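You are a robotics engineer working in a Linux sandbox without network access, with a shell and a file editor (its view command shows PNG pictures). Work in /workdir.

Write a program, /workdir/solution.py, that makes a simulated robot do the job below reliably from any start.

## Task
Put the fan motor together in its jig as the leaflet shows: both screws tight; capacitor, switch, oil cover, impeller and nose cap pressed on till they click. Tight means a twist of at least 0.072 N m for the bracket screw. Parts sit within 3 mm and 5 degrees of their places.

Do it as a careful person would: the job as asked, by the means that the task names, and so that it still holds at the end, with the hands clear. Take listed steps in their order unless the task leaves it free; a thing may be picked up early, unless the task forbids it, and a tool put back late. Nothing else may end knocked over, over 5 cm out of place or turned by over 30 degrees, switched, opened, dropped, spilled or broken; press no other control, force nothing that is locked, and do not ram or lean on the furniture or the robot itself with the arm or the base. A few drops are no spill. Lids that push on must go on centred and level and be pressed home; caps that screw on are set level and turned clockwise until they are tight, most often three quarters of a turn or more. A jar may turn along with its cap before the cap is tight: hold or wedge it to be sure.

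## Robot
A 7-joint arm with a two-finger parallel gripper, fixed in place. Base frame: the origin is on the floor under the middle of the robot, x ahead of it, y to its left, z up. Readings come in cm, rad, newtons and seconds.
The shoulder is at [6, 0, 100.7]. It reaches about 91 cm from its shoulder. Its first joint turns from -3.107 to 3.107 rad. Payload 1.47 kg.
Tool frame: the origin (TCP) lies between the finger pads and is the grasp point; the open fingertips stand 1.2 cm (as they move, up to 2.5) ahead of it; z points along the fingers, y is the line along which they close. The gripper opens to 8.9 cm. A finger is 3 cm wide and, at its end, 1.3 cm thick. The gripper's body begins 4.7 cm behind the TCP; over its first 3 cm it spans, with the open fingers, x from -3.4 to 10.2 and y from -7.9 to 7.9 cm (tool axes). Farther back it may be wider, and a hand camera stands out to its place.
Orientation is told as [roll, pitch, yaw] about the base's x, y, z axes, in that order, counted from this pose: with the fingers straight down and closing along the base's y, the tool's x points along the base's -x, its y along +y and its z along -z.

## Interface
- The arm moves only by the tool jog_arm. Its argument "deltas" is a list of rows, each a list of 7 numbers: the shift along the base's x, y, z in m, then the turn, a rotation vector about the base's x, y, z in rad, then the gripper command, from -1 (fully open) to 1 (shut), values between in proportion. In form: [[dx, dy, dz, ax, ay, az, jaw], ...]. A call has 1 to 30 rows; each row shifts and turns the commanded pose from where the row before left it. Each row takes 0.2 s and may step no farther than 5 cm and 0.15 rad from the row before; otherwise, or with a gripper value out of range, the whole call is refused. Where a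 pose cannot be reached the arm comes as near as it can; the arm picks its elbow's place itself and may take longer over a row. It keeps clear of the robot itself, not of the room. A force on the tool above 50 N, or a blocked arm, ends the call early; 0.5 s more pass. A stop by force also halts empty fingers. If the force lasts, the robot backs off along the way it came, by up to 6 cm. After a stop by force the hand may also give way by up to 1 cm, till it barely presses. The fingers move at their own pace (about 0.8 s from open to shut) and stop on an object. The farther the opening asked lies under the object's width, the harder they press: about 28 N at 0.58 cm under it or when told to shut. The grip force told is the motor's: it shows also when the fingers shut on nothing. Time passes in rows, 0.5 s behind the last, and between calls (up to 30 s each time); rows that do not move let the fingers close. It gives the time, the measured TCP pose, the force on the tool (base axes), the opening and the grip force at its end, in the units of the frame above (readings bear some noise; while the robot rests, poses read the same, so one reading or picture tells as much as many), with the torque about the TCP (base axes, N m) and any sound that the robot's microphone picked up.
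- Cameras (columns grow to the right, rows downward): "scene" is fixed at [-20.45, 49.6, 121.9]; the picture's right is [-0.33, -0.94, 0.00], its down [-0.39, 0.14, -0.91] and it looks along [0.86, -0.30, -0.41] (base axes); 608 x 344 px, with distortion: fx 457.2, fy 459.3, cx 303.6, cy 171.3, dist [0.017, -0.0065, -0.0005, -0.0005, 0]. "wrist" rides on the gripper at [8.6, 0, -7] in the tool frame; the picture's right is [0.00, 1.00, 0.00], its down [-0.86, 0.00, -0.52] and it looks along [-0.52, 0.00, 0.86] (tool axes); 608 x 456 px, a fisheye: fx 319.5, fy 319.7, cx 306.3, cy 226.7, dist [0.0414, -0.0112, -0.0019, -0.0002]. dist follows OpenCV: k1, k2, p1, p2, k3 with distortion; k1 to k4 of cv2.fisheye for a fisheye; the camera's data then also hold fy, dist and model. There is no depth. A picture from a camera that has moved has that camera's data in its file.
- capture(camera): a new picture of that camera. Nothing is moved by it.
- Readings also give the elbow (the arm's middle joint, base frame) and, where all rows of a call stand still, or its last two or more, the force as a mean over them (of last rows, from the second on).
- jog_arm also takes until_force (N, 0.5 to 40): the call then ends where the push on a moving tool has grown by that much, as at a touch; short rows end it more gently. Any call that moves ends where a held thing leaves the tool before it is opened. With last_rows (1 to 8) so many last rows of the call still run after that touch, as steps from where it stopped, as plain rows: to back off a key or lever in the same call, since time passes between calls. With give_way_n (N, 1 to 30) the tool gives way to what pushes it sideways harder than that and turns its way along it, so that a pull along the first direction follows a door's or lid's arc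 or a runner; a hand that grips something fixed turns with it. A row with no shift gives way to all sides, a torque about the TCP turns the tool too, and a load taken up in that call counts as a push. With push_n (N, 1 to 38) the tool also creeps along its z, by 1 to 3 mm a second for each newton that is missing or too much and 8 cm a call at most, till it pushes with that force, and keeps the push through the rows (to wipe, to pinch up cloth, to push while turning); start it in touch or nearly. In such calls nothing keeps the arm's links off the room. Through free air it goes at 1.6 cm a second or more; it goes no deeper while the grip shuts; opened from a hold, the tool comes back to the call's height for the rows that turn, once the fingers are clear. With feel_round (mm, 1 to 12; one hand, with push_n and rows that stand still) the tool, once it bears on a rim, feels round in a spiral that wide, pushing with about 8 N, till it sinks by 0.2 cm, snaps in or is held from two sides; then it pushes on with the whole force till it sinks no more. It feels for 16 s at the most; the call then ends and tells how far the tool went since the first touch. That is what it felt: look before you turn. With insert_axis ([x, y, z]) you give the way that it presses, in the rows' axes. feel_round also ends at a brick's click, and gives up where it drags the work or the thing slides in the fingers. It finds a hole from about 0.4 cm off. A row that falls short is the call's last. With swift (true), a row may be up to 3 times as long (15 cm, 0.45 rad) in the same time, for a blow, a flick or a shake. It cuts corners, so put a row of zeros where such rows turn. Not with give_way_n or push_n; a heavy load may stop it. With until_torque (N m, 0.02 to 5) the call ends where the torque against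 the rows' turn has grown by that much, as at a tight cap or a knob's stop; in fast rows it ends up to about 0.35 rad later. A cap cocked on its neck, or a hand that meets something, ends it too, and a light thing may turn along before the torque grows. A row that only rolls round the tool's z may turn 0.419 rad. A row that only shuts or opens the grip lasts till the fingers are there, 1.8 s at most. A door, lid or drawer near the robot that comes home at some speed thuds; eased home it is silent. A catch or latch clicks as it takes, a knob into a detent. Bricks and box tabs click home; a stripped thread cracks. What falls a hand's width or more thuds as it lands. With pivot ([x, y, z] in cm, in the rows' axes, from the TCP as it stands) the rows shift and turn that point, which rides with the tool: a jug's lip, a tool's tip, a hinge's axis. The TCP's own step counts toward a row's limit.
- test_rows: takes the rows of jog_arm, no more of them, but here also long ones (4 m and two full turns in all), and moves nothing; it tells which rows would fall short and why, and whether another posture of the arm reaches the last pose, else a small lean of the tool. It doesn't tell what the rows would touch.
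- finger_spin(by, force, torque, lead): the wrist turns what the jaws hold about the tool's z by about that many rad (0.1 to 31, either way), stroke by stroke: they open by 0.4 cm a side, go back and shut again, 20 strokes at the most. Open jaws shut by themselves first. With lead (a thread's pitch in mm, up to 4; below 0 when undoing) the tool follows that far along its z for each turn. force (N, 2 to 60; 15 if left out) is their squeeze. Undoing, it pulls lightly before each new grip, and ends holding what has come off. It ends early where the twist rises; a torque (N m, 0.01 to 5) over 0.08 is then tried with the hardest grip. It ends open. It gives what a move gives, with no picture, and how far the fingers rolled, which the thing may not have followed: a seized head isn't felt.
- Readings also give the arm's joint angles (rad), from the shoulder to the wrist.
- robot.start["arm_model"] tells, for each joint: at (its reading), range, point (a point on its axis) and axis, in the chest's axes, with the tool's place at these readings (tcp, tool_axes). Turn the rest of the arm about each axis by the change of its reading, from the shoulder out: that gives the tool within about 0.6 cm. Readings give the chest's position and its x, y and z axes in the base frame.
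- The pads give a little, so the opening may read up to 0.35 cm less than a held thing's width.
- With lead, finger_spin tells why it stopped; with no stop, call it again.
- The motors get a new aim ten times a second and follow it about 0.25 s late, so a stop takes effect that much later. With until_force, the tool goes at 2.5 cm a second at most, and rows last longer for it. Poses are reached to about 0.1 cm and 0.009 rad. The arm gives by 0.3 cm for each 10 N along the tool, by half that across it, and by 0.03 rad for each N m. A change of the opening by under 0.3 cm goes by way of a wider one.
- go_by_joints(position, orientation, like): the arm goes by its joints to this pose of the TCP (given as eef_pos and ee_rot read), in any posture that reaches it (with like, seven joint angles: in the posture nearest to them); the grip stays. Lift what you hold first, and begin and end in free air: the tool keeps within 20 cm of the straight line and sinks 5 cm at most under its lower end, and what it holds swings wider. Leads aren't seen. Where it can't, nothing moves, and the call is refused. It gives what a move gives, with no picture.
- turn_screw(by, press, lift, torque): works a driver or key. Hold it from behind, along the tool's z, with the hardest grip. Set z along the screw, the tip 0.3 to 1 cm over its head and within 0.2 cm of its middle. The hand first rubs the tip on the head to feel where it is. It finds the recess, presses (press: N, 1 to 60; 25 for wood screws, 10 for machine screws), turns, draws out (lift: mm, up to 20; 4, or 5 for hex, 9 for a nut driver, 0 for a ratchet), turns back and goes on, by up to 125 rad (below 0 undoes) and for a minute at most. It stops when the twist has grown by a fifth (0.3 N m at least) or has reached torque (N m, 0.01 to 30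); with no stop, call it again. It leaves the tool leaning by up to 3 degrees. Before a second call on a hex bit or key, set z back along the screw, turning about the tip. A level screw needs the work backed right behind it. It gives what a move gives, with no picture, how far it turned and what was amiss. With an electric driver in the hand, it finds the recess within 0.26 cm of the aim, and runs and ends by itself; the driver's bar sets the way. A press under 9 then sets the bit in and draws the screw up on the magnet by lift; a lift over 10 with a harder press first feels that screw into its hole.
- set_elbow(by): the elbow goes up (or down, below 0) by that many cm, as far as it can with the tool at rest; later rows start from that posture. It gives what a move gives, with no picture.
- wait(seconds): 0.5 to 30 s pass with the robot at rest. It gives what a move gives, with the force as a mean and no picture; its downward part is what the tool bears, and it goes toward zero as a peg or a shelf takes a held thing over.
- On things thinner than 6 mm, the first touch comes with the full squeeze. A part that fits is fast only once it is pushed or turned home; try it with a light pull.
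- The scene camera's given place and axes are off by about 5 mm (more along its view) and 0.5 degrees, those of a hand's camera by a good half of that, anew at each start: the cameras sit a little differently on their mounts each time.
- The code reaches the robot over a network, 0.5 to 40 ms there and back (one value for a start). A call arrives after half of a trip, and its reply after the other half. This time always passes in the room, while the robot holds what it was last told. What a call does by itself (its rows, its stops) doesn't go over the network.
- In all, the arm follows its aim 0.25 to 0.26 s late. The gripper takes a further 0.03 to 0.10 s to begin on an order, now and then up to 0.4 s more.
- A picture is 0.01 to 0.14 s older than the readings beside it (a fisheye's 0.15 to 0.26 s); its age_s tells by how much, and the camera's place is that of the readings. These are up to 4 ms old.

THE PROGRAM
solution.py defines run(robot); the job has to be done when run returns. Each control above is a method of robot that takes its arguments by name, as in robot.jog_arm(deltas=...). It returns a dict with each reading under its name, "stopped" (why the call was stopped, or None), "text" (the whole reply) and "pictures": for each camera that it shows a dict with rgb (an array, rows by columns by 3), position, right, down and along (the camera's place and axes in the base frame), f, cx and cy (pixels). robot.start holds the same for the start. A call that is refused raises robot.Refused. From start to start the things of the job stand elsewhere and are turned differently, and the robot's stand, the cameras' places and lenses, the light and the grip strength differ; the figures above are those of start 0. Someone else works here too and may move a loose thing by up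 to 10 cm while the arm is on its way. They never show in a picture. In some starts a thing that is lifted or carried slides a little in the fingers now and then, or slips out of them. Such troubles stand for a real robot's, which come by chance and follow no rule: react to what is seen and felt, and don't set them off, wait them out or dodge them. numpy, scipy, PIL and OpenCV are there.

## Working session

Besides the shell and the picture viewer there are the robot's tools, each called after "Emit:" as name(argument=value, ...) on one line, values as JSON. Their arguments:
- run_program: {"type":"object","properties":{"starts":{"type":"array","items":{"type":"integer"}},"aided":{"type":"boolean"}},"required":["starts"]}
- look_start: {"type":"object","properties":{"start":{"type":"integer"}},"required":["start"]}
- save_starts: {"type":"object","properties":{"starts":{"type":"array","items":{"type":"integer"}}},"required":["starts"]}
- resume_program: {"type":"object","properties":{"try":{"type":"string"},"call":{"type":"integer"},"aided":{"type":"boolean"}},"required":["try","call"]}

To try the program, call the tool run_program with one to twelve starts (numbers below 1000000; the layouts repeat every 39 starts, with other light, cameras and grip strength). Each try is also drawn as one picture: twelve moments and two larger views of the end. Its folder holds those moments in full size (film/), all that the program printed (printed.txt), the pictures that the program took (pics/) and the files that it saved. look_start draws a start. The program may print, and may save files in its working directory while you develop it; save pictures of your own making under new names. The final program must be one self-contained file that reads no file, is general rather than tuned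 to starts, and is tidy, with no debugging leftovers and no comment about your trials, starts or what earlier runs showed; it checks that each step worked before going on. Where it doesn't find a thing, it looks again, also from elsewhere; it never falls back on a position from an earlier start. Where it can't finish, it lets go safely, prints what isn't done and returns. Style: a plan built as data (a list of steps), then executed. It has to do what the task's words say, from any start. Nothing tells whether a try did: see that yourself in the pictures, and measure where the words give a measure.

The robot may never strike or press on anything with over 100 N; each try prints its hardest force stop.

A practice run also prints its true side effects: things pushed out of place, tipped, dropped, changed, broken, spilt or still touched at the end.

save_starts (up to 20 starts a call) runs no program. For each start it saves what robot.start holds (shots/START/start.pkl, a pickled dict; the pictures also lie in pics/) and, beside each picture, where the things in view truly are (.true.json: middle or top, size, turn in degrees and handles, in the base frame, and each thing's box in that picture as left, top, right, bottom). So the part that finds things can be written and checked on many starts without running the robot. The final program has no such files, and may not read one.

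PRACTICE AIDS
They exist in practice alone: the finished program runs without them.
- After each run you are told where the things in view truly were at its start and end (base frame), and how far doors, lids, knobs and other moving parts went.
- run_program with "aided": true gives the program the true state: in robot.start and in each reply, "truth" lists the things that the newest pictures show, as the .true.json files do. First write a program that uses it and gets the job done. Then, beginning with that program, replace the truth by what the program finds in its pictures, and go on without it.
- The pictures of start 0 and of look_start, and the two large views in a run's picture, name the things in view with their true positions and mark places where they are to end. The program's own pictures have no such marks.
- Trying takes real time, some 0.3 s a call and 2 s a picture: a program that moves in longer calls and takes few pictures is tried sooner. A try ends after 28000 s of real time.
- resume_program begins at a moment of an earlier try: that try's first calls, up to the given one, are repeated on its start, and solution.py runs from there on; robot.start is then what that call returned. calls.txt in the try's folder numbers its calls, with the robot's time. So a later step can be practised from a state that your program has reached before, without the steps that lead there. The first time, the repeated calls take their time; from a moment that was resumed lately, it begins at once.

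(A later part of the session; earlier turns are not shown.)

```bash
cd /workdir && cat src/10_geometry.py src/20_kit.py src/30_arm.py
```

```text
"""Puts the fan motor together in its jig.

Lengths are in cm, angles in rad, and poses are 4 x 4 matrices in the robot's base frame.
"""

from contextlib import contextmanager, suppress
from copy import copy
from dataclasses import dataclass
from functools import cache, cached_property, reduce
from itertools import product
from operator import itemgetter

import cv2
import numpy as np
from scipy.spatial import cKDTree
from scipy.spatial.transform import Rotation

EX, EY, EZ = np.eye(3)
DEG = np.pi / 180
first = itemgetter(0)


class Trouble(Exception):
    """Something did not go as it should."""


class NoWay(Trouble):
    """A move cannot be made."""


class Slip(Trouble):
    """What the fingers held has left them."""


class Lost(Trouble):
    """A part is not where it was put."""


# ---------------------------------------------------------------- geometry

def norm(v):
    return np.linalg.norm(v, axis=-1)


def unit(v):
    v = np.asarray(v, float)
    return v / (norm(v)[..., None] + 1e-12)


def cross(a, b):
    a, b = np.asarray(a), np.asarray(b)
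    return a[..., [1, 2, 0]] * b[..., [2, 0, 1]] - a[..., [2, 0, 1]] * b[..., [1, 2, 0]]


def turn(vector):
    vector = np.asarray(vector, float)
    return Rotation.from_rotvec(vector.reshape(-1, 3)).as_matrix().reshape(vector.shape + (3,))


def turn_between(a, b):
    """The rotation vector that takes the axes of pose a to those of pose b."""
    return Rotation.from_matrix(b[..., :3, :3] @ a[..., :3, :3].swapaxes(-1, -2)).as_rotvec()


def shortest_turn(a, b):
    """The rotation matrix that takes direction a to direction b."""
    a, b = unit(a), unit(b)
    axis = cross(a, b)
    return turn(np.arctan2(norm(axis), a @ b) * (unit(axis) if norm(axis) > 1e-6 else EX))


def wrap(angle, period=2 * np.pi):
    return (angle + period / 2) % period - period / 2


def pose(place=(0, 0, 0), axes=np.eye(3), yaw=0.0):
    """A pose, or a stack of poses: the axes turned about the vertical and set at a place."""
    place, axes = np.asarray(place, float), turn(np.multiply.outer(yaw, EZ)) @ axes
    m = np.zeros(np.broadcast_shapes(place.shape[:-1], axes.shape[:-2]) + (4, 4))
    m[..., :3, :3], m[..., :3, 3], m[..., 3, 3] = axes, place, 1
    return m


def inverse(m):
    return np.linalg.inv(m)


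def apply(m, points):
    points = np.asarray(points)
    if points.ndim == 1:
        return m[..., :3, :3] @ points + m[..., :3, 3]
    return points @ m[..., :3, :3].swapaxes(-1, -2) + m[..., None, :3, 3]


def shifted(m, by):
    return pose(m[..., :3, 3] + by, m[..., :3, :3])


def nudged(m, step, about):
    """The pose m after a shift by step[:3] and a turn by step[3:] about a point."""
    r = turn(step[3:])
    return pose(about + r @ (m[:3, 3] - about) + step[:3], r @ m[:3, :3])


def between(a, b, shares):
    """Poses on the straight way from pose a to pose b."""
    return pose(a[:3, 3] + np.outer(shares, b[:3, 3] - a[:3, 3]), turn(np.outer(shares, turn_between(a, b))) @ a[:3, :3])


def heading(m):
    return np.arctan2(m[..., 1, 0], m[..., 0, 0])


def roll_pitch_yaw(axes):
    yaw = heading(axes)
    rest = turn(-yaw * EZ) @ axes
    return np.array([np.arctan2(-rest[1, 2], rest[1, 1]), np.arctan2(-rest[2, 0], rest[0, 0]), yaw])


def ring(angles):
    return np.stack([np.cos(angles), np.sin(angles), np.zeros_like(angles)], -1)


def fractions(length, spacing):
    count = max(1, round(length / spacing))
    return (np.arange(count) + 0.5) / count


def span(a, b, spacing):
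    return np.linspace(a, b, int(np.ceil(abs(b - a) / spacing)) + 1)


def lattice(*axes):
    return np.stack(np.meshgrid(*axes, indexing="ij"), -1).reshape(-1, len(axes))


def mirrored(boxes, axis=0):
    """The boxes and their mirror images."""
    boxes = np.array(boxes, float).reshape(-1, 3, 2)
    other = boxes.copy()
    other[:, axis] = -boxes[:, axis, ::-1]
    return np.concatenate([boxes, other]).reshape(-1, 6).tolist()


class Shape:
    """A solid of boxes (x0, x1, y0, y1, z0, z1), rods along z (x, y, radius, z0, z1), balls (z, radius)
    and thin sheets (their outlines). Bores are rods that only add edges, lumps are rods without edges."""

    def __init__(self, boxes=(), rods=(), bores=(), lumps=(), balls=(), sheets=()):
        self.boxes = np.array(boxes, float).reshape(-1, 3, 2)
        self.rods, self.crisp = np.array([*rods, *lumps], float).reshape(-1, 5), rods
        self.bores, self.balls, self.sheets = bores, balls, sheets

    def distance(self, points):
        """The signed distance of points from the solid, sheets apart."""
        p = points[..., None, :]
        x, y, radius, z0, z1 = self.rods.T
        beyond = [np.maximum(self.boxes[:, :, 0] - p, p - self.boxes[:, :, 1]),
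                  np.stack([np.hypot(p[..., 0] - x, p[..., 1] - y) - radius,
                            np.maximum(z0 - p[..., 2], p[..., 2] - z1)], -1)]
        found = [norm(d.clip(0)) + d.max(-1).clip(None, 0) for d in beyond]
        return np.concatenate(found + [norm(p - z * EZ) - r for z, r in self.balls], -1).min(-1)

    def hides(self, points, eye):
        """Which of the points does the solid hide from the eye?"""
        p = points[:, None, :]
        d = np.where(np.abs(eye - p) < 1e-9, 1e-9, eye - p)
        a, b = (self.boxes[:, :, 0] - p) / d, (self.boxes[:, :, 1] - p) / d
        hidden = (np.minimum(a, b).max(-1).clip(0) < np.maximum(a, b).min(-1).clip(None, 1)).any(1)
        off, flat = p[..., :2] - self.rods[:, :2], d[..., :2]
        aa, ab = (flat ** 2).sum(-1), (off * flat).sum(-1)
        root = np.sqrt((ab ** 2 - aa * ((off ** 2).sum(-1) - self.rods[:, 2] ** 2)).clip(0))
        a, b = (self.rods[:, 3] - p[..., 2]) / d[..., 2], (self.rods[:, 4] - p[..., 2]) / d[..., 2]
        hidden |= (np.maximum((-ab - root) / aa, np.minimum(a, b)).clip(0)
                   < np.minimum((-ab + root) / aa, np.maximum(a, b)).clip(None, 1)).any(1)
        p, d = p[:, 0], d[:, 0]
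        for z, radius in self.balls:
            nearest = (((z * EZ - p) * d).sum(1) / (d * d).sum(1)).clip(0, 1)
            hidden |= norm(p + nearest[:, None] * d - z * EZ) < radius
        for outline in self.sheets:
            middle = outline.mean(0)
            normal = np.linalg.svd(outline - middle)[2][2]
            meet = p + (((middle - p) @ normal) / (d @ normal))[:, None] * d
            sides = cross(np.roll(outline, -1, 0) - outline, meet[:, None] - outline) @ normal
            hidden |= ((sides > 0).all(1) | (sides < 0).all(1)) & (((meet - p) * unit(d)).sum(1) > 0.4)
        return hidden

    @cache
    def creases(self, spacing):
        found = []
        for box, axis, sj, sk in product(self.boxes, range(3), (0, 1), (0, 1)):
            j, k = (axis + 1) % 3, (axis + 2) % 3
            length = box[axis, 1] - box[axis, 0]
            along = box[axis, 0] + length * fractions(length, spacing)
            p, out = np.empty((len(along), 3)), np.zeros(3)
            p[:, axis], p[:, j], p[:, k] = along, box[j, sj], box[k, sk]
            out[j], out[k] = 2 * sj - 1, 2 * sk - 1
            found.append((p, np.eye(3)[axis], out))
        for rounds, sign in ((self.crisp, 1), (self.bores, -0.2)):
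            for x, y, radius, z0, z1 in rounds:
                out = ring(2 * np.pi * fractions(max(2 * np.pi * radius, 8 * spacing), spacing))
                found += [(out * radius + (x, y, z), cross(EZ, out), out * sign + EZ * up)
                          for z, up in ((z0, -1), (z1, 1))]
        for outline in self.sheets:
            found += [(a + fractions(norm(b - a), spacing)[:, None] * (b - a), unit(b - a), 0 * EZ)
                      for a, b in zip(outline[:-1], outline[1:])]
        return self._joined(found)

    @staticmethod
    def _joined(found):
        return [np.concatenate([np.broadcast_to(f[i], f[0].shape) for f in found]) for i in range(3)]

    def edges(self, eye, spacing):
        """Points on the edges and outlines that the eye sees, and the edges' directions there."""
        found = [self.creases(spacing)]
        for x, y, radius, z0, z1 in self.crisp:
            towards = np.arctan2(eye[1] - y, eye[0] - x)
            half = np.arccos(min(1, radius / (np.hypot(eye[0] - x, eye[1] - y) + 1e-9)))
            heights = z0 + (z1 - z0) * fractions(z1 - z0, spacing)
            found += [(out * radius + (x, y, 0) + heights[:, None] * EZ, EZ, out)
                      for out in ring(towards + np.array([-half, half]))]
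        for z, radius in self.balls:
            ray = eye - z * EZ
            sine = min(1, radius / norm(ray))
            round_it = ring(2 * np.pi * fractions(2 * np.pi * radius, spacing)) @ shortest_turn(EZ, ray).T
            out = round_it * np.sqrt(1 - sine ** 2) + unit(ray) * sine
            found.append((out * radius + z * EZ, cross(unit(ray), round_it), out))
        points, tangents, out = self._joined(found)
        seen = ~self.hides(points + 0.02 * out, eye)
        return points[seen], tangents[seen], out[seen]

    @cache
    def skin(self, spacing):
        """Points spread over the surface, corners and rims included."""
        def circle(radius, x, y, z):
            count = max(2 * np.pi * radius, 6 * spacing) if radius > 0 else 0
            return ring(2 * np.pi * fractions(count, spacing)) * radius + (x, y, z)

        found = []
        for box in self.boxes:
            p = lattice(*[span(*side, spacing) for side in box])
            found.append(p[((p == box[:, 0]) | (p == box[:, 1])).any(1)])
        for x, y, radius, z0, z1 in self.rods:
            found += [circle(radius, x, y, z) for z in span(z0, z1, spacing)]
            found += [circle(r, x, y, z) for r in span(0, radius, spacing)[:-1] for z in (z0, z1)]
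        for z, radius in self.balls:
            found += [circle(radius * np.sin(a), 0, 0, z + radius * np.cos(a))
                      for a in span(0, np.pi, spacing / radius)]
        for outline in self.sheets:
            rim = np.concatenate([np.linspace(a, b, int(norm(b - a) / spacing) + 2)[:-1]
                                  for a, b in zip(outline, np.roll(outline, -1, 0))])
            found += [rim + t * (outline.mean(0) - rim) for t in span(0, 0.97, spacing / 3)]
        points = np.concatenate(found)
        return points[self.distance(points) > -0.02]

    @cached_property
    def pieces(self):
        """Clouds of points whose convex hulls make up the shape."""
        circle = ring(np.arange(12) * 30 * DEG)
        return ([lattice(*box) for box in self.boxes] + list(self.sheets)
                + [np.r_[circle * r + (x, y, z0), circle * r + (x, y, z1)] for x, y, r, z0, z1 in self.rods]
                + [Shape(balls=[ball]).skin(0.5) for ball in self.balls])


# ---------------------------------------------------------------- the kit

TABLE = 74.0
BENCH_FRONT, BENCH_RIGHT = -11.4, 30.0

# Each colour is a stretch in (log red/green, log blue/green), counted from the bench top's, and its spread.
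PALETTE = {
    "bench": ((-0.02, -0.02), (0.01, 0.0), 0.03),
    "grey": ((0.11, 0.07), (0.2, 0.12), 0.035),
    "wood": ((0.3, -0.12), (0.47, -0.33), 0.055),
    "copper": ((0.35, 0.02), (0.8, -0.35), 0.07),
    "brass": ((0.22, -0.4), (0.5, -1.5), 0.11),
    "red": ((0.65, 0.05), (2.2, 0.1), 0.08),
    "blue": ((-0.05, 0.35), (-0.6, 1.0), 0.1),
    "teal": ((-0.22, 0.09), (-1.4, 0.09), 0.04),
    "green": ((-0.15, -0.25), (-0.5, -0.7), 0.09),
}


@dataclass(eq=False)
class Kind:
    """What a kind of thing looks like and how it can lie."""
    shape: Shape
    colours: tuple = ()
    downs: tuple = ((0, 0, -1),)    # its own directions that can point down when it rests, the commonest first
    folds: int = 1                  # how many ways round its z are alike; 0 for a round thing
    reversible: bool = False        # the same upside down
    marks: tuple = ()               # spots of another colour
    tinted: Shape = None            # the pieces that have the colours, if not all have them

    @cached_property
    def middle(self):
        return EZ * (self.tinted or self.shape).skin(0.1)[:, 2].mean()

    @cached_property
    def size(self):
        return norm(self.shape.skin(0.3) - self.middle).max()

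    def turned(self, place, vector):
        """A pose turned about the thing's middle, in its own axes."""
        return place @ pose(self.middle, turn(vector)) @ pose(-self.middle)

    def upward(self, place):
        """A pose, turned over if that makes no difference and brings its z up."""
        return self.turned(place, np.pi * EY) if self.reversible and place[2, 2] < 0 else place

    @cached_property
    def probes(self):
        """Points on the thing, and points just outside it."""
        shape = self.tinted or self.shape
        chance, skin = np.random.default_rng(0), shape.skin(0.1)
        for x, y, radius, _, _ in shape.bores:
            skin = skin[np.hypot(skin[:, 0] - x, skin[:, 1] - y) > radius * (radius > 0.5)]
        around = chance.uniform(skin.min(0) - 0.7, skin.max(0) + 0.7, (6000, 3))
        away = cKDTree(skin).query(around)[0]
        around = around[(away > 0.3) & (away < 0.7) & (shape.distance(around) > 0)]
        return chance.choice(skin, 140, replace=False).astype(np.float32), around[:140].astype(np.float32)


def corner_screws(x, y, top):
    return [(sx * (x - 0.6), sy * (y - 0.6), 0.26, top - 0.05, top + 0.02) for sx in (-1, 1) for sy in (-1, 1)]


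def pair(x, y, radius, z0, z1, middle=0.0):
    return [(middle - x, y, radius, z0, z1), (middle + x, y, radius, z0, z1)]


def tube(radius, bore, height):
    return Shape(rods=[(0, 0, radius, 0, height)], bores=[(0, 0, bore, 0, height)])


UPRIGHT, UPENDED, SIDEWAYS = (0, 0, -1), (0, 0, 1), (0, -1, 0)
BLADE = np.array([(1.5, 0.9, 1.1), (3.4, 2.6, 1.17), (4.38, 3.04, 1.14), (5.7, 2.5, 1.06), (6.57, 0.93, 0.76),
                  (6.57, -0.93, 0.53), (5.7, -2.5, 0.33), (4.38, -3.04, 0.2), (3.4, -2.6, 0.19), (1.5, -0.9, 0.2)])

JIG = Kind(Shape([(-6.98, 6.98, -6.47, 6.47, 0, 1.2)] + mirrored([
    (1.38, 6, 2.36, 3.24, 1.2, 1.8), (5.14, 6, -3.25, 2.36, 1.2, 1.8), (4.02, 5.14, -3.25, -2.35, 1.2, 1.8)]),
    bores=corner_screws(6.98, 6.47, 1.2)))
HOLDER = Kind(Shape([(-7.52, 7.52, -2.27, 2.27, 0, 2.07)], pair(2.15, 0, 0.36, 2.07, 3.04, 2.64),
                    [(-4.52, 0, 0.55, 0, 2.07)] + corner_screws(7.5, 2.25, 2.07)))
STRIP = Kind(Shape([(-6.02, 6.02, -1.52, 1.52, 0, 1.17)], bores=corner_screws(6, 1.5, 1.17)
                   + pair(0.7, 0, 0.21, 0, 1.17, -2.73) + pair(0.5, 0, 0.21, 0, 1.17, 3.15)))
SCREWDRIVER = Kind(Shape(rods=[(0, 0, 1.52, 1.75, 5.9), (0, 0, 1.19, 7.9, 10), (0, 0, 0.27, 10, 19), (0, 0, 0.27, 19, 20.1)],
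                         lumps=[(0, 0, 1.33, 5.9, 7.9)], balls=[(1.45, 1.5), (20.13, 0.27)]),
                   ("green",), ((0, -1, 0.068),), 0, marks=(((0, 0, 4), "grey"), ((0, 0, 13), "grey"), ((0, 0, 17), "grey")),
                   tinted=Shape(rods=[(0, 0, 1.3, 0.2, 1.7), (0, 0, 1.19, 8, 10.1)]))
FOOT = Kind(Shape(
    [(-4.98, 4.98, -2.19, 2.19, 0, 1.21), (-1.67, 1.67, -5.37, -2.19, 0, 0.42), (-1.52, 1.52, -5.31, -3.68, 0.42, 1.28),
     (-1.18, 1.18, 2.19, 5.38, 0, 0.42), (-1.12, 1.12, 3.81, 5.38, 0.42, 1.28)],
    pair(4, 0, 0.59, 1.97, 5.59) + pair(4, 0, 0.86, 1.21, 1.97),
    [(0, 0, 0.94, 0.4, 1.21)] + pair(4, 0, 0.23, 4, 5.59) + pair(0.71, -4.5, 0.22, 0.6, 1.28)
    + pair(0.5, 4.6, 0.22, 0.6, 1.28)),
    ("grey", "brass"), (UPRIGHT, (0, 0.63, 0.78), (0, -0.63, 0.78)), marks=(((0, 4.6, 1), "brass"), ((0, -4.5, 1), "grey")))
CAPACITOR = Kind(Shape([(-1.68, 1.68, -0.71, 0.71, 0.68, 3.17)], pair(0.7, 0, 0.08, 0, 0.68)),
                 ("grey",), (SIDEWAYS, (1, 0, 0), UPENDED), 2, marks=(((-0.7, 0, 0.2), "speck"), ((0.7, 0, 0.2), "speck")))
SWITCH = Kind(Shape([(-1, 1, -0.75, 0.75, 0.68, 2.67)], pair(0.5, 0, 0.08, 0, 0.68) + [(0, 0, 0.31, 2.67, 3.17)]),
              ("brass",), (SIDEWAYS, (1, 0, 0)), 2,
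              marks=(((0, 0, 3), "grey"), ((-0.5, 0, 0.2), "speck"), ((0.5, 0, 0.2), "speck")))
PLAIN_BUSH = Kind(tube(0.87, 0.55, 1.6), ("brass",), (UPRIGHT, SIDEWAYS), 0, True)
STATOR = Kind(Shape(rods=pair(4, 0, 0.94, 0.47, 3.0),
                    lumps=[(0, 0, 2.72, 0.47, 3.06)] + [(x, y, 0.3, 0, 3.55) for x, y, _ in 2.15 * ring(np.arange(8) * 45 * DEG)],
                    bores=pair(4, 0, 0.72, 0.47, 3.0) + [(0, 0, 1.55, 0.3, 3.25), (0, 0, 2.67, 0.3, 3.25)]),
              ("grey", "copper"), (UPRIGHT, SIDEWAYS), 2, True, (((0, 2.1, 3.3), "copper"), ((0, -2.1, 3.3), "copper")))
ROTOR = Kind(Shape(rods=[(0, 0, 0.5, 0, 1.63), (0, 0, 1.35, 1.63, 3.84), (0, 0, 0.49, 3.84, 7.32),
                         (0, 0, 0.29, 7.32, 10.6)]), ("grey",), (UPRIGHT, SIDEWAYS, (0, -1, 0.157)), 0)
SPACER = Kind(tube(0.8, 0.53, 1.02), ("red",), (UPRIGHT, SIDEWAYS), 0, True)
TOP_BRACKET = Kind(Shape([(-5, 5, -1.5, 1.5, 0.55, 1.33)], lumps=pair(4, 0, 0.9, 0, 0.55),
                         bores=[(0, 0, 0.91, 0.55, 1.33)] + pair(4, 0, 0.32, 0.55, 1.33)),
                   ("grey",), (UPRIGHT, UPENDED, SIDEWAYS), 2)
SCREW = Kind(Shape(rods=[(0, 0, 0.24, 0.08, 1.63), (0, 0, 0.43, 1.63, 1.99)], lumps=[(0, 0, 0.2, 0, 0.08)]),
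             ("speck",), (UPRIGHT, UPENDED, (0, -1, -0.123)), 0)
FLANGED_BUSH = Kind(Shape(rods=[(0, 0, 0.84, 0, 0.9), (0, 0, 1.25, 0.9, 1.71)], bores=[(0, 0, 0.54, 0, 1.71)]),
                    ("brass",), (UPRIGHT, UPENDED, SIDEWAYS, (0, -1, -0.45)), 0)
OIL_COVER = Kind(Shape(rods=[(0, 0, 1.6, 0, 1.22)], bores=[(0, 0, 0.53, 0.85, 1.22), (0, 0, 1.32, 0, 0.85)]),
                 ("blue",), (UPRIGHT, UPENDED, SIDEWAYS), 0)
IMPELLER = Kind(Shape(rods=[(0, 0, 1.6, 0, 2.18)], bores=[(0, 0, 0.37, 0, 2.18)],
                      sheets=[BLADE @ turn(EZ * a * DEG).T for a in (0, 120, 240)]), ("teal",), (UPRIGHT, UPENDED), 3)
NOSE_CAP = Kind(Shape(rods=[(0, 0, 1.11, 0, 1.1)], balls=[(1.08, 1.06)]), ("grey",), (UPRIGHT, SIDEWAYS), 0)

FIXTURES = {"jig": (JIG, (0, 0)), "holder": (HOLDER, (17.535, 9.99)), "strip": (STRIP, (16.53, 4.29))}

# The loose things, in the order in which they are looked for: a found one explains its part of the pictures.
LOOSE = {"impeller": IMPELLER, "oil cover": OIL_COVER, "spacer": SPACER, "foot bracket": FOOT,
         "screwdriver": SCREWDRIVER, "stator": STATOR, "top bracket": TOP_BRACKET, "rotor": ROTOR,
         "flanged bush": FLANGED_BUSH, "plain bush": PLAIN_BUSH, "switch": SWITCH, "capacitor": CAPACITOR, "nose cap": NOSE_CAP,
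         "first screw": SCREW, "second screw": SCREW}


# ---------------------------------------------------------------- the arm and its hand

WIDE_OPEN = 8.85
LENS = pose((8.6, 0, -7), turn(-31.2 * DEG * EY) @ turn(90 * DEG * EZ))


def fingertip(opening):
    """How far the fingertips stand ahead of the TCP."""
    return np.sqrt(5.5 ** 2 - (opening / 2 - 0.9035) ** 2) - 3.004


def aimed(bearing, tilt):
    """Tool axes with the camera's side towards a bearing and the fingers leaning that way by a tilt."""
    return turn(np.multiply.outer(bearing, EZ)) @ turn(np.multiply.outer(tilt, -EY)) @ np.diag([1.0, -1, -1])


@cache
def fingers(opening):
    side, tip = opening / 2, fingertip(opening)
    return Shape(mirrored([(-1.52, 1.52, side, side + 1.3, tip - 1.3, tip),
                           (-1.52, 1.52, side, side + 1.7, tip - 3.8, tip - 1.3),
                           (-1.52, 1.52, side + 0.3, min(side + 4.3, 4.9 + 0.68 * side), tip - 7, tip - 3.8)], axis=1))


PALM = Shape([(-3.5, 3.5, -6.3, 6.3, -15, -4.6), (3.5, 11.1, -2.8, 2.8, -14, -6.5), (-6, -3.5, -2, 2, -13.5, -9.8)],
             [(0, 0, 4.3, -28, -15)])
JOINT = Shape(balls=[(0, 5.7)])


@cache
def hand_points(opening):
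    """Points on the hand, in the tool's axes."""
    return np.concatenate([fingers(opening).skin(0.5), PALM.skin(1.3)]).astype(np.float32)


class Chain:
    """The arm's kinematics. Solutions twist the upper arm and the forearm as little as they can;
    where the last joint would meet its stop, the elbow swings to the left, away from the door."""

    ROLLS = -2.7, 2.45

    def __init__(self, start):
        model = start["arm_model"]
        chest = pose(start["chest position"], np.transpose(start["chest axes"]))
        self.home, self.range = np.array(model["at"]), np.array(model["range"])
        self.points, self.axes = apply(chest, model["point"]), unit(model["axis"]) @ chest[:3, :3].T
        self.tool = chest @ pose(model["tcp"], np.transpose(model["tool_axes"]))
        self.shoulder = self.points[0]

    def forward(self, joints):
        """The tool's poses, and the joints' places and axes, for rows of joint angles."""
        frame, points, axes = np.tile(np.eye(4), (len(joints), 1, 1)), [], []
        for point, axis, angle in zip(self.points, self.axes, (joints - self.home).T):
            points.append(apply(frame, point))
            axes.append(frame[:, :3, :3] @ axis)
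            r = turn(np.outer(angle, axis))
            frame = frame @ pose(point - r @ point, r)
        return frame @ self.tool, np.stack(points, 1), np.stack(axes, 1)

    def guess(self, tools):
        """Rough joint angles for tool poses, with the elbow up."""
        wrist = apply(tools, -25 * EZ) - self.shoulder
        bearing = np.arctan2(wrist[:, 1], wrist[:, 0])
        lift = ((norm(wrist[:, :2]) - 33) / 32).clip(-0.2, 1.2)
        ahead, left, up = (turn(np.outer(-bearing, EZ)) @ tools[:, :3, 2:3])[..., 0].T
        below = -ahead * np.cos(lift) - up * np.sin(lift)
        bend = np.copysign(np.arcsin(np.hypot(left, below).clip(0, 1)), below)
        twist = np.arctan2(left * np.sign(bend), np.abs(below) + 0.1)
        joints = np.c_[bearing, 0.4 + 0.3 * lift, 0 * lift, 2.4 - 0.7 * lift, twist, bend, 0 * lift]
        roll = self.forward(joints)[0][:, :3, :2].swapaxes(1, 2) @ tools[:, :3, :2]
        joints[:, 6] = np.arctan2(roll[:, 1, 0] - roll[:, 0, 1], roll[:, 0, 0] + roll[:, 1, 1])
        return joints

    def solve(self, tools, seed=None):
        """Joint angles for a stack of tool poses, and which of them the arm reaches."""
        joints = self.guess(tools) if seed is None else np.zeros((len(tools), 7)) + seed
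        busy, miss, liked = np.arange(len(tools)), np.ones(len(tools)), np.eye(7)[6] * self.ROLLS[1]
        for _ in range(30):
            if seed is None:
                joints[joints[:, 6] < self.ROLLS[0], 6] += 2 * np.pi
            reached, points, axes = self.forward(joints[busy])
            error = np.c_[(tools[busy, :3, 3] - reached[:, :3, 3]) / 30, turn_between(reached, tools[busy])]
            slope = np.concatenate([cross(axes, reached[:, None, :3, 3] - points) / 30, axes], 2)
            springs = np.array([0, 0, 8e-4, 0, 1.5e-4, 0, 0]) + np.outer(joints[busy, 6] > self.ROLLS[1], liked) * 2e-3
            pull = slope @ error[..., None] + (springs * (liked - joints[busy]))[..., None]
            step = np.linalg.solve(slope @ slope.swapaxes(1, 2) + (springs[..., None] + 3e-4) * np.eye(7), pull)[..., 0]
            size = np.abs(step).max(1)
            joints[busy] += step * np.minimum(1, 0.4 / (size + 1e-9))[:, None]
            miss[busy] = norm(error)
            busy = busy[size > 4e-3]
            if not len(busy):
                break
        return joints, (miss < 8e-3) & (joints[:, 3] > 0.5) & (self.leeway(joints) > 0.06)

    def leeway(self, joints):
        return np.minimum(joints - self.range[:, 0], self.range[:, 1] - joints).min(1)

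    def strains(self, tools, seed=None):
        """Joint angles for tool poses, and how awkward they are; without end where they leave no room to move."""
        joints, reached = self.solve(tools, seed)
        _, _, upper, elbow, fore, bend, roll = np.abs(joints).T
        easy = reached & (self.leeway(joints) > 0.18) & (elbow > 0.72) & (upper < 0.8) & (fore < 2.1) & (roll < 2.75)
        strain = 0.03 * roll + upper + 2 * (np.abs(elbow - 1.9) - 0.8).clip(0) + 4 * (0.9 - elbow).clip(0) + (0.25 - bend).clip(0)
        return joints, np.where(easy, strain, np.inf)

    def link_points(self, joints):
        """Points on the wrist, the elbow and the forearm, which bulges to one side at the wrist."""
        _, points, axes = self.forward(joints)
        wrist, elbow, along, bulge = points[:, 5], points[:, 3], axes[:, 4], points[:, 5] - 5.2 * axes[:, 5]
        middles = np.stack([wrist, bulge - along, bulge - 6 * along, bulge - 11 * along, wrist - 16 * along, elbow], 1)
        return (middles[:, :, None] + JOINT.skin(2.5)).reshape(len(joints), -1, 3)


class Arm:
    """Moves the arm and keeps its last readings."""

    READINGS = np.diag([-1.0, 1, -1])

    def __init__(self, robot):
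        self.robot, self.chain, self.reply = robot, Chain(robot.start), robot.start
        self.aim, self.jaw, self.clicks = self.tool, -1.0, 0

    @property
    def tool(self):
        return pose(self.reply["eef_pos"], Rotation.from_euler("xyz", self.reply["ee_rot"]).as_matrix() @ self.READINGS)

    @property
    def joints(self):
        return np.array(self.reply["joint angles"])

    @property
    def opening(self):
        return self.reply["gripper_width"]

    def call(self, control, **arguments):
        """Works a control. Tells whether it ended at the force or the torque that was asked."""
        try:
            self.reply = getattr(self.robot, control)(**arguments)
        except self.robot.Refused as refusal:
            raise NoWay(f"the robot refused: {refusal}") from None
        self.clicks += any(line.startswith("heard") and ("snap" in line or "click" in line)
                           for line in self.reply["text"].splitlines())
        stopped = self.reply["stopped"]
        if stopped:
            self.aim = self.tool
            if "asked" not in stopped:
                raise (Slip if "left the tool" in stopped else Trouble)(stopped)
        return bool(stopped)

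    def follow(self, tools, **guards):
        """Moves through poses, one to a row. Tells whether a guard ended the move."""
        before = np.r_[[self.aim], tools[:-1]]
        rows = np.c_[(tools - before)[:, :3, 3] / 100, turn_between(before, tools), [self.jaw] * len(tools)].tolist()
        for row in range(0, len(rows), 30):
            if self.call("jog_arm", deltas=rows[row:row + 30], **guards):
                return True
        self.aim = tools[-1]
        return False

    def jog(self, goal, step=3.0, **guards):
        """Moves in a straight line. Tells whether a guard ended the move."""
        count = np.ceil(max(1, norm((goal - self.aim)[:3, 3]) / step, norm(turn_between(self.aim, goal)) / 0.14))
        return self.follow(between(self.aim, goal, np.arange(1, count + 1) / count), **guards)

    def trim(self, goal, tolerance=0.04, tries=3):
        """Takes out what the tool misses a place by."""
        for _ in range(tries):
            miss = (goal - self.tool)[:3, 3]
            if np.abs(miss).max() < tolerance or norm(miss) > 0.5:
                break
            self.jog(shifted(self.aim, miss))
        self.aim = goal

    def swing(self, goal, joints, halvings=3):
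        """Moves by the joints. A wide way, or one that the robot refuses, is taken by halves, at last straight."""
        way = np.linspace(self.joints, joints, 9)
        tools = self.chain.forward(way)[0]
        places, angles = tools[:, :3, 3], roll_pitch_yaw(goal[:3, :3] @ self.READINGS)
        aside = places - np.linspace(places[0], places[-1], 9)
        if norm(aside).max() < 16 and places[:, 2].min() > places[[0, -1], 2].min() - 4:
            with suppress(NoWay):
                self.call("go_by_joints", position=goal[:3, 3].tolist(), orientation=angles.tolist(), like=joints.tolist())
                self.aim = goal
                return
        if halvings:
            self.swing(tools[4], way[4], halvings - 1)
            self.swing(goal, joints, halvings - 1)
        else:
            self.jog(goal, 2.0)

    def grip(self, opening):
        """Opens the fingers so far; at zero they squeeze."""
        self.jaw = float(np.clip(1 - (opening + 0.05) / 4.45, -1, 1)) if opening else 1.0
        self.call("jog_arm", deltas=[[0.0] * 6 + [self.jaw]])

    def ratchet(self, angle, strokes):
        """Shuts the fingers, rolls the hand, opens them as before and rolls back, so many times."""
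        roll = np.r_[0, 0, 0, self.aim[:3, 2] * angle / 4]
        rows = [[*(roll * way).tolist(), jaw] for sign, jaw in ((1, 1.0), (-1, self.jaw)) for way in (0, *[sign] * 4)]
        for done in range(0, strokes, 3):
            self.call("jog_arm", deltas=rows * min(3, strokes - done))

    def picture(self, camera="wrist"):
        self.call("wait", seconds=0.5)
        return self.robot.capture(camera=camera)["pictures"][camera]
```

```bash
cd /workdir && cat src/35_relief.py src/40_view.py src/50_fit.py
```

```text
# ---------------------------------------------------------------- free space

class Relief:
    """A map of heights over and around the bench, in the jig's axes."""

    CELL, CORNER, CELLS = 0.1, np.array([-62.0, -70.0]), (1020, 1200)

    def __init__(self, bench, leaflet, heights=None):
        self.bench, self.back, self.leaflet, self.widened = bench, inverse(bench).astype(np.float32), leaflet, {}
        self.heights = np.zeros(self.CELLS, np.float32) if heights is None else heights

    @classmethod
    def of_room(cls, bench, shoulder, leaflet, doubt=0.0):
        """The wall, the door, the leaflet, the neighbouring kit and the robot's own stand."""
        u, v = np.ix_(*(np.arange(count) * cls.CELL + low for count, low in zip(cls.CELLS, cls.CORNER)))
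        base = apply(inverse(bench), shoulder)
        from_base = np.hypot(u - base[0], v - base[1])

        def block(height, u0, u1, v0, v1):
            return np.float32(height) * ((u > u0 - doubt) & (u < u1 + doubt) & (v > v0 - doubt) & (v < v1 + doubt))

        foot, slope, middle = leaflet
        heights = reduce(np.maximum, [
            block(200, 34.5, 99, -99, 99), block(200, 30.35, 99, -99, -4.9),
            ((v - foot - slope * u + 0.1 + doubt) * 1.45).clip(0, 27) * block(1, middle - 21.5, middle + 21.5, 0, 99),
            ((v - 23.5 + doubt) * 1.45).clip(0, 27) * block(1, -99, -35, 0, 99),
            block(1.4, -99, -29.7, 7.8, 18.7), block(4.5, -99, -30.6, 10.4, 17.2), block(8, -99, -38, 7.8, 18.7),
            block(2.2, -99, -34.1, -9, 2.2), np.where(from_base < 8, 35, 3 * (from_base < 20))])
        return cls(bench, leaflet, heights.astype(np.float32))

    def cells(self, local):
        index = ((local[..., :2] - self.CORNER.astype(np.float32)) / self.CELL + 0.5).astype(np.int32)
        return index[..., 0].clip(0, self.CELLS[0] - 1), index[..., 1].clip(0, self.CELLS[1] - 1)

    def adding(self, things):
        heights = self.heights.copy()
        for thing in things:
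            local = apply(self.back @ thing.pose, thing.kind.shape.skin(0.1))
            np.maximum.at(heights, self.cells(local), local[:, 2].astype(np.float32))
        return Relief(self.bench, self.leaflet, heights)

    def before_leaflet(self, points):
        u, v, z = apply(self.back, points).T
        return (v < self.leaflet[0] + self.leaflet[1] * u + 0.5 * z - 0.35) | (np.abs(u - self.leaflet[2]) > 22)

    def height_at(self, point):
        u, v = self.cells(apply(self.back, point))
        return self.heights[max(u - 1, 0):u + 2, max(v - 1, 0):v + 2].max()

    def headroom(self, poses, points, margin=0.0):
        """For each pose, how far its points keep above all that stands within a margin of them."""
        if margin not in self.widened:
            width = 2 * round(margin / self.CELL) + 1
            self.widened[margin] = cv2.dilate(self.heights, cv2.getStructuringElement(cv2.MORPH_ELLIPSE, (width, width)))
        if poses.ndim == 3 and len(poses) > 1 and poses.size * points.size > 5e7:
            return np.concatenate([self.headroom(half, points, margin) for half in np.array_split(poses, 2)])
        local = apply((self.back @ poses).astype(np.float32), points.astype(np.float32))
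        return (local[..., 2] - self.widened[margin][self.cells(local)]).min(-1)


# ---------------------------------------------------------------- pictures

class View:
    """A picture, with the camera's pose and the hand that stands in its way."""

    def __init__(self, picture, tool=None, opening=WIDE_OPEN, mount=np.eye(4)):
        self.rgb, self.tool, self.fingers = picture["rgb"], tool, fingers(round(opening, 1))
        self.focal = np.array([picture["f"], picture.get("fy", picture["f"])])
        self.centre = np.array([picture["cx"], picture["cy"]])
        self.lens, self.fisheye = picture.get("dist", np.zeros(5)), picture.get("model") == "fisheye"
        axes = Rotation.from_matrix(np.transpose([picture[k] for k in ("right", "down", "along")])).as_matrix()
        self.nominal = pose(picture["position"], axes) if tool is None else tool @ LENS
        self.pose = self.nominal @ mount

    @property
    def eye(self):
        return self.pose[:3, 3]

    def project(self, points):
        """Pixels of points; those far off the axis land outside the picture."""
        local = (points - self.eye) @ self.pose[:3, :3]
        radius = np.hypot(local[..., 0], local[..., 1]) + 1e-9
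        angle, k = np.arctan2(radius, local[..., 2]), self.lens
        if self.fisheye:
            square = angle.clip(0, 1.3) ** 2
            spread = angle * (1 + square * (k[0] + square * (k[1] + square * (k[2] + square * k[3]))))
        else:
            flat = np.tan(angle.clip(0, 1.0))
            spread = flat * (1 + k[0] * flat ** 2 + k[1] * flat ** 4)
        return local[..., :2] * (spread / radius)[..., None] * self.focal + self.centre

    @staticmethod
    def sample(image, pixels, method=cv2.INTER_LINEAR):
        pixels = pixels.astype(np.float32)
        return cv2.remap(image, pixels[..., 0], pixels[..., 1], method)

    def shows(self, pixels):
        """Which pixels lie in the picture's sharp part, above the gripper's body?"""
        height, width = self.rgb.shape[:2]
        inside = (pixels > 5).all(-1) & (pixels < (width - 6, height * (0.89 if self.fisheye else 0.98))).all(-1)
        return inside & (norm((pixels - self.centre) / self.focal) < 1.08)

    def unhidden(self, points, things):
        """The indices of the points that are in the picture, with neither a finger nor a thing before them."""
        kept = np.flatnonzero(self.shows(self.project(points)) & (points[:, 2] > TABLE - 0.15))
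        middle = points.mean(0)
        ray, size = unit(middle - self.eye), norm(points - middle).max()
        screens = [(self.fingers, self.tool)] + [(thing.kind.shape, thing.pose) for thing in things
                                                 if norm(cross(thing.middle - self.eye, ray)) < thing.kind.size + size]
        for shape, place in screens:
            back = inverse(place)
            kept = kept[~shape.hides(apply(back, points[kept]), apply(back, self.eye))]
        return kept

    @cached_property
    def tones(self):
        """The picture with dark parts and colours brought out, for finding edges."""
        root = np.sqrt(cv2.GaussianBlur(self.rgb.astype(np.float32), (0, 0), 0.6) + 10)
        return 2 * root - root.mean(-1, keepdims=True)

    @cached_property
    def grain(self):
        """Per pixel: how the edge there runs, as the cosine and the sine of twice its normal's angle."""
        x, y = (cv2.Sobel(self.tones, cv2.CV_32F, *way) / 8 for way in ((1, 0), (0, 1)))
        grain = np.dstack([(x * x - y * y).sum(-1), 2 * (x * y).sum(-1)])
        return grain * (self.clear / (norm(grain) + 0.06))[..., None]

    @cached_property
    def clear(self):
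        """1 where a pixel shows the room, 0 where it shows the hand."""
        height, width = self.rgb.shape[:2]
        mask = self.shows(np.stack(np.meshgrid(np.arange(width), np.arange(height)), -1)).astype(np.uint8)
        if self.tool is not None:
            self.blot(mask, self.tool, self.fingers.pieces, 9)
        return mask.astype(np.float32)

    def apart_from(self, things):
        """1 where a pixel shows neither the hand nor some things; of a fixture only the metal and the holes count."""
        mask = self.clear.copy()
        for thing in things:
            shape = thing.kind.shape
            details = shape if thing.kind.colours else Shape(rods=[*shape.rods, *[(*b[:3], b[4], b[4]) for b in shape.bores]])
            self.blot(mask, thing.pose, details.pieces, 3)
        return mask

    def blot(self, mask, place, pieces, rim):
        """Clears the pixels of a mask that convex pieces cover, and a rim round them."""
        for piece in pieces:
            pixels = self.project(apply(place, (piece[:, None] + piece).reshape(-1, 3) / 2))
            outline = cv2.convexHull(pixels.round().astype(np.int32))
            cv2.fillConvexPoly(mask, outline, 0)
            cv2.polylines(mask, [outline], True, 0, rim)

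    @cached_property
    def logs(self):
        """Per pixel: log brightness, log red over green and log blue over green."""
        red, green, blue = np.log(cv2.GaussianBlur(self.rgb.astype(np.float32), (0, 0), 0.8) + 6).transpose(2, 0, 1)
        return np.stack([(red + green + blue) / 3, red - green, blue - green], -1)

    def paint(self, bench, green, leaflet):
        """Works out how likely each pixel is of each colour, given the bench top's own green."""
        hue, odds = self.logs[..., 1:] - green[1:].astype(np.float32), {}
        grain = 0.012 * np.exp(green[0] - self.logs[..., 0]).astype(np.float32)
        for name, (start, end, spread) in PALETTE.items():
            start, way = np.float32(start), np.float32(end) - np.float32(start)
            off = hue - start - ((hue - start) @ way / (way @ way)).clip(0, 1)[..., None] * way
            odds[name] = (1 + (off ** 2).sum(-1) / (4 * (spread ** 2 + grain ** 2))) ** -4
        total = sum(odds.values()) + 1e-3
        self.colours = {name: value / total for name, value in odds.items()}
        top = np.ones(total.shape, np.uint8)
        for u, row in lattice(np.arange(BENCH_RIGHT, -50, -5), range(8)):
            tile = lattice((u - 5, u), (row / 8, (row + 1) / 8), (0,))
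            tile[:, 1] = BENCH_FRONT + tile[:, 1] * (leaflet[0] + leaflet[1] * tile[:, 0] - BENCH_FRONT)
            self.blot(top, bench, [tile], 1)
        self.beyond = top.astype(np.float32)
        unusual = 0
        for width in (17, 31):
            usual = np.log(cv2.medianBlur(self.rgb, width).astype(np.float32) + 6)
            odd = self.logs - np.stack([usual.mean(-1), usual[..., 0] - usual[..., 1], usual[..., 2] - usual[..., 1]], -1)
            unusual = np.maximum(unusual, (norm(odd * np.float32([1, 3, 3])) / 0.25 - 0.4).clip(0, 1))
        pale = self.colours["grey"] + 0.5 * (self.colours["bench"] + self.colours["wood"] + self.colours["copper"])
        self.colours["speck"] = cv2.GaussianBlur(unusual * pale, (0, 0), 1.0)
        self.colours["grey"] *= 1 - 0.55 * self.beyond * (1 - 0.6 * unusual)

    def flatten(self, image, points):
        """An image's values at a sheet of points, and how much they count."""
        pixels = self.project(points)
        return self.sample(image, pixels), self.sample(self.clear, pixels)

    def nearest_edges(self, points, tangents, reach):
        """For points on edges: how many pixels off the picture's edge lies, how sure that is,
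        and how that offset changes as the point moves."""
        pixels = self.project(points)
        slopes = np.stack([self.project(points + 0.01 * axis) - pixels for axis in np.eye(3)], -1) / 0.01
        along = unit((slopes @ tangents[..., None])[..., 0])
        across = along[:, ::-1] * (-1, 1)
        half = max(2, int(2.5 * reach))
        steps = np.arange(-half - 1, half + 1.01, 0.5)
        line = pixels[:, None] + across[:, None] * steps[:, None]
        profile = sum(self.sample(self.tones, line + k * along[:, None], cv2.INTER_CUBIC) for k in (-1, 0, 1)) / 3
        change = norm(profile[:, 2:] - profile[:, :-2])
        before, here, after, steps = change[:, :-2], change[:, 1:-1], change[:, 2:], steps[2:-2]
        merit = ((here >= after) & (here > before)) * here.clip(0, 1) * np.exp(-0.5 * (steps / reach) ** 2)
        best = np.arange(len(points)), merit.argmax(1)
        offset = steps[best[1]] + 0.25 * (before - after)[best] / (before - 2 * here + after)[best].clip(None, -1e-6)
        weight = (merit[best] > 0) * ((here[best] - 0.12) / 0.5).clip(0, 1)
        return offset.clip(-half, half), weight, (across[:, None] @ slopes)[:, 0]


# ---------------------------------------------------------------- fitting shapes to pictures

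@dataclass(eq=False)
class Thing:
    name: str
    kind: Kind
    pose: np.ndarray = None
    outline: tuple = None       # its edges as one picture showed them, to be looked for in place of its kind's

    @property
    def middle(self):
        return apply(self.pose, self.kind.middle)


def visible_edges(thing, view, others):
    """Points on the edges of a thing that a view should show, and their directions, in the thing's axes."""
    if thing.outline:
        return thing.outline
    distance = norm(thing.middle - view.eye)
    spacing = next((s for s in (0.12, 0.2, 0.35) if s > distance / 110 * min(2, 0.6 + thing.kind.size / 5)), 0.6)
    points, tangents, out = thing.kind.shape.edges(apply(inverse(thing.pose), view.eye), spacing)
    placed = apply(thing.pose, points + 0.03 * out)
    kept = view.unhidden(placed, [other for other in others if other is not thing])
    return points[kept], tangents[kept]


def pulls(place, edges, view, reach):
    """Edge points in the room, their offsets in the picture, the offsets' weights and slopes."""
    points = apply(place, edges[0])
    offset, weight, slope = view.nearest_edges(points, edges[1] @ place[:3, :3].T, reach)
    weight *= np.where(points[:, 2] < TABLE + 0.1, 0.25, 1) / (1 + (2 * offset / reach) ** 2)
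    return points, offset, weight, slope


def traced(thing, view, others):
    """A thing's edges, set right on those in a view; None if the view shows too few of them."""
    points, tangents = edges = visible_edges(thing, view, others)
    if not len(points):
        return None
    _, offset, weight, slope = pulls(thing.pose, edges, view, 5)
    points, kept = points + (slope * (offset / norm(slope) ** 2)[:, None]) @ thing.pose[:3, :3], weight > 0.05
    return (points[kept], tangents[kept]) if kept.sum() > 7 else None


def fit(things, views, others, slack, reaches=(4, 3, 2, 1.5, 1, 1), axes=np.eye(3), about=None, worth=np.inf):
    """Moves things together till their edges lie on those in the views. The slack tells how far they may
    be off along and about the axes; a view is worth so many separate readings at most.
    Returns the share of their edges that the views bear out."""
    about, moved = things[0].middle if about is None else about, np.zeros(6)
    basis = np.kron(np.eye(2), axes)
    stiffness = np.diag(1 / np.maximum(slack, 1e-4) ** 2)
    found = shown = 0
    for round_, reach in enumerate(reaches):
        if round_ % 3 == 0:
            seen = [(thing, view, visible_edges(thing, view, others)) for thing in things for view in views]
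        normal, pull, found, shown = stiffness.copy(), -stiffness @ moved, 0, 0
        for thing, view, edges in seen:
            if len(edges[0]):
                points, offset, weight, slope = pulls(thing.pose, edges, view, reach)
                rows = np.c_[slope, cross(points - about, slope)] @ basis
                counted = weight / (reach ** 2 + 2 * weight.sum() / worth)
                normal += rows.T @ (rows * counted[:, None])
                pull += rows.T @ (counted * offset)
                found += weight.sum()
                shown += np.where(points[:, 2] < TABLE + 0.1, 0.25, 1).sum()
        step = np.linalg.solve(normal, pull)
        moved += step
        for thing in things:
            thing.pose = nudged(thing.pose, basis @ step, about)
        about = about + axes @ step[:3]
    return found / (shown + 5)


def calibrate(fixtures, views, others, mount, reaches):
    """Fits the fixtures and the camera's place on its mount together. Returns that place."""
    size = 6 + 3 * len(fixtures)
    for reach in reaches:
        normal, pull = np.eye(size) * 10, np.zeros(size)
        for view, (index, thing) in product(views, enumerate(fixtures)):
            edges = visible_edges(thing, view, others)
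            if len(edges[0]) and norm(thing.middle - view.eye) < 45:
                points, offset, weight, slope = pulls(thing.pose, edges, view, reach)
                rows, axes = np.zeros((len(points), size)), view.pose[:3, :3]
                rows[:, :6] = -np.c_[slope @ axes, cross(points - view.eye, slope) @ axes]
                rows[:, 6 + 3 * index:9 + 3 * index] = np.c_[slope[:, :2], cross(points - thing.middle, slope)[:, 2]]
                normal += rows.T @ (rows * weight[:, None])
                pull += rows.T @ (weight * offset)
        step = np.linalg.solve(normal, pull)
        mount = mount @ pose(step[:3], turn(step[3:6]))
        for view in views:
            view.pose = view.nominal @ mount
        for thing, (x, y, yaw) in zip(fixtures, step[6:].reshape(-1, 3)):
            thing.pose = nudged(thing.pose, np.array([x, y, 0, 0, 0, yaw]), thing.middle)
    return mount


def find_bench(views, middle, half, cell, yaws):
    """Where the wooden fixtures stand on the green bench, near a place: the jig's pose and how well it fits."""
    def sheet(extent):
        steps = np.arange(-extent, extent + cell / 2, cell)
        return lattice(steps, steps, [0]).reshape(len(steps), len(steps), 3)

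    maps = []
    for height in (1.2, 0):
        total, count = 0, 1e-3
        for view in views:
            logs, seen = view.flatten(view.logs, sheet(half + 36) + (*middle[:2], TABLE + height))
            red, blue = logs[..., 1], logs[..., 2]
            if height:
                match = ((red - blue - 0.35) / 0.2).clip(0, 1) * ((red - 0.05) / 0.1).clip(0, 1)
            else:
                match = ((-red - blue - 0.1) / 0.1).clip(0, 1) * (-red / 0.05).clip(0, 1)
            total, count = total + seen * (2 * match - 1), count + seen
        maps.append((total / count).astype(np.float32))
    found = []
    for yaw in yaws:
        u, v, _ = (sheet(36) @ turn(yaw * EZ)).transpose(2, 0, 1)
        off = np.min([np.maximum(np.abs(u - x) - kind.shape.boxes[0, 0, 1], np.abs(v - y) - kind.shape.boxes[0, 1, 1])
                      for kind, (x, y) in FIXTURES.values()], 0)
        beyond, near = np.maximum(u - 30, -11 - v), (u > -25) & (v < 22)
        patterns = [(off < 0, (off > 0.5) & (off < 4)), (near & (beyond < 0) & (off > 1), near & (beyond > 0) & (beyond < 6))]
        score = sum(cv2.matchTemplate(image, (yes / yes.sum() - no / no.sum()).astype(np.float32), cv2.TM_CCORR)
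                    for image, (yes, no) in zip(maps, patterns))
        place = np.array(np.unravel_index(score.argmax(), score.shape)) * cell - half + middle[:2]
        found.append((pose((*place, TABLE), yaw=yaw), score.max()))
    return max(found, key=lambda entry: entry[1])


def bench_green(views, bench):
    """The bench top's own brightness and hue in the views."""
    spots = apply(bench, lattice(np.arange(-28, 29), np.arange(-10, 23), [0]))[None]
    return np.median(np.concatenate([logs[clear > 0.99] for logs, clear in (v.flatten(v.logs, spots) for v in views)]), 0)


def find_leaflet(views, bench, green):
    """The line v = a + b u along which the leaflet's foot meets the bench, and the u of its middle."""
    u, v = np.arange(-33, 30.1, 0.5), np.arange(14, 36, 0.1)
    spots, rise = apply(bench, lattice(u, v, [0])).reshape(len(u), len(v), 3), 0
    for view in views:
        logs, clear = view.flatten(view.logs, spots)
        paper = (norm(logs[..., 1:] - green[1:]) / 0.15).clip(0, 1)
        rise += sum(np.roll(paper, -k, 1) - np.roll(paper, k, 1) for k in (1, 3, 5)) * np.roll(clear, -5, 1) * clear
    lines = lattice(np.arange(20, 30, 0.1), np.arange(-0.12, 0.12, 0.005))
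    rows = ((lines[:, :1] + lines[:, 1:] * u - v[0]) / 0.1).round().astype(int)
    along = rise[np.arange(len(u)), rows]
    best = along.sum(1).argmax()
    under = np.convolve((along[best] / np.median(along[best])).clip(0, 1), np.ones(85), "valid")
    return (*lines[best], u[42 + under.argmax()])
```

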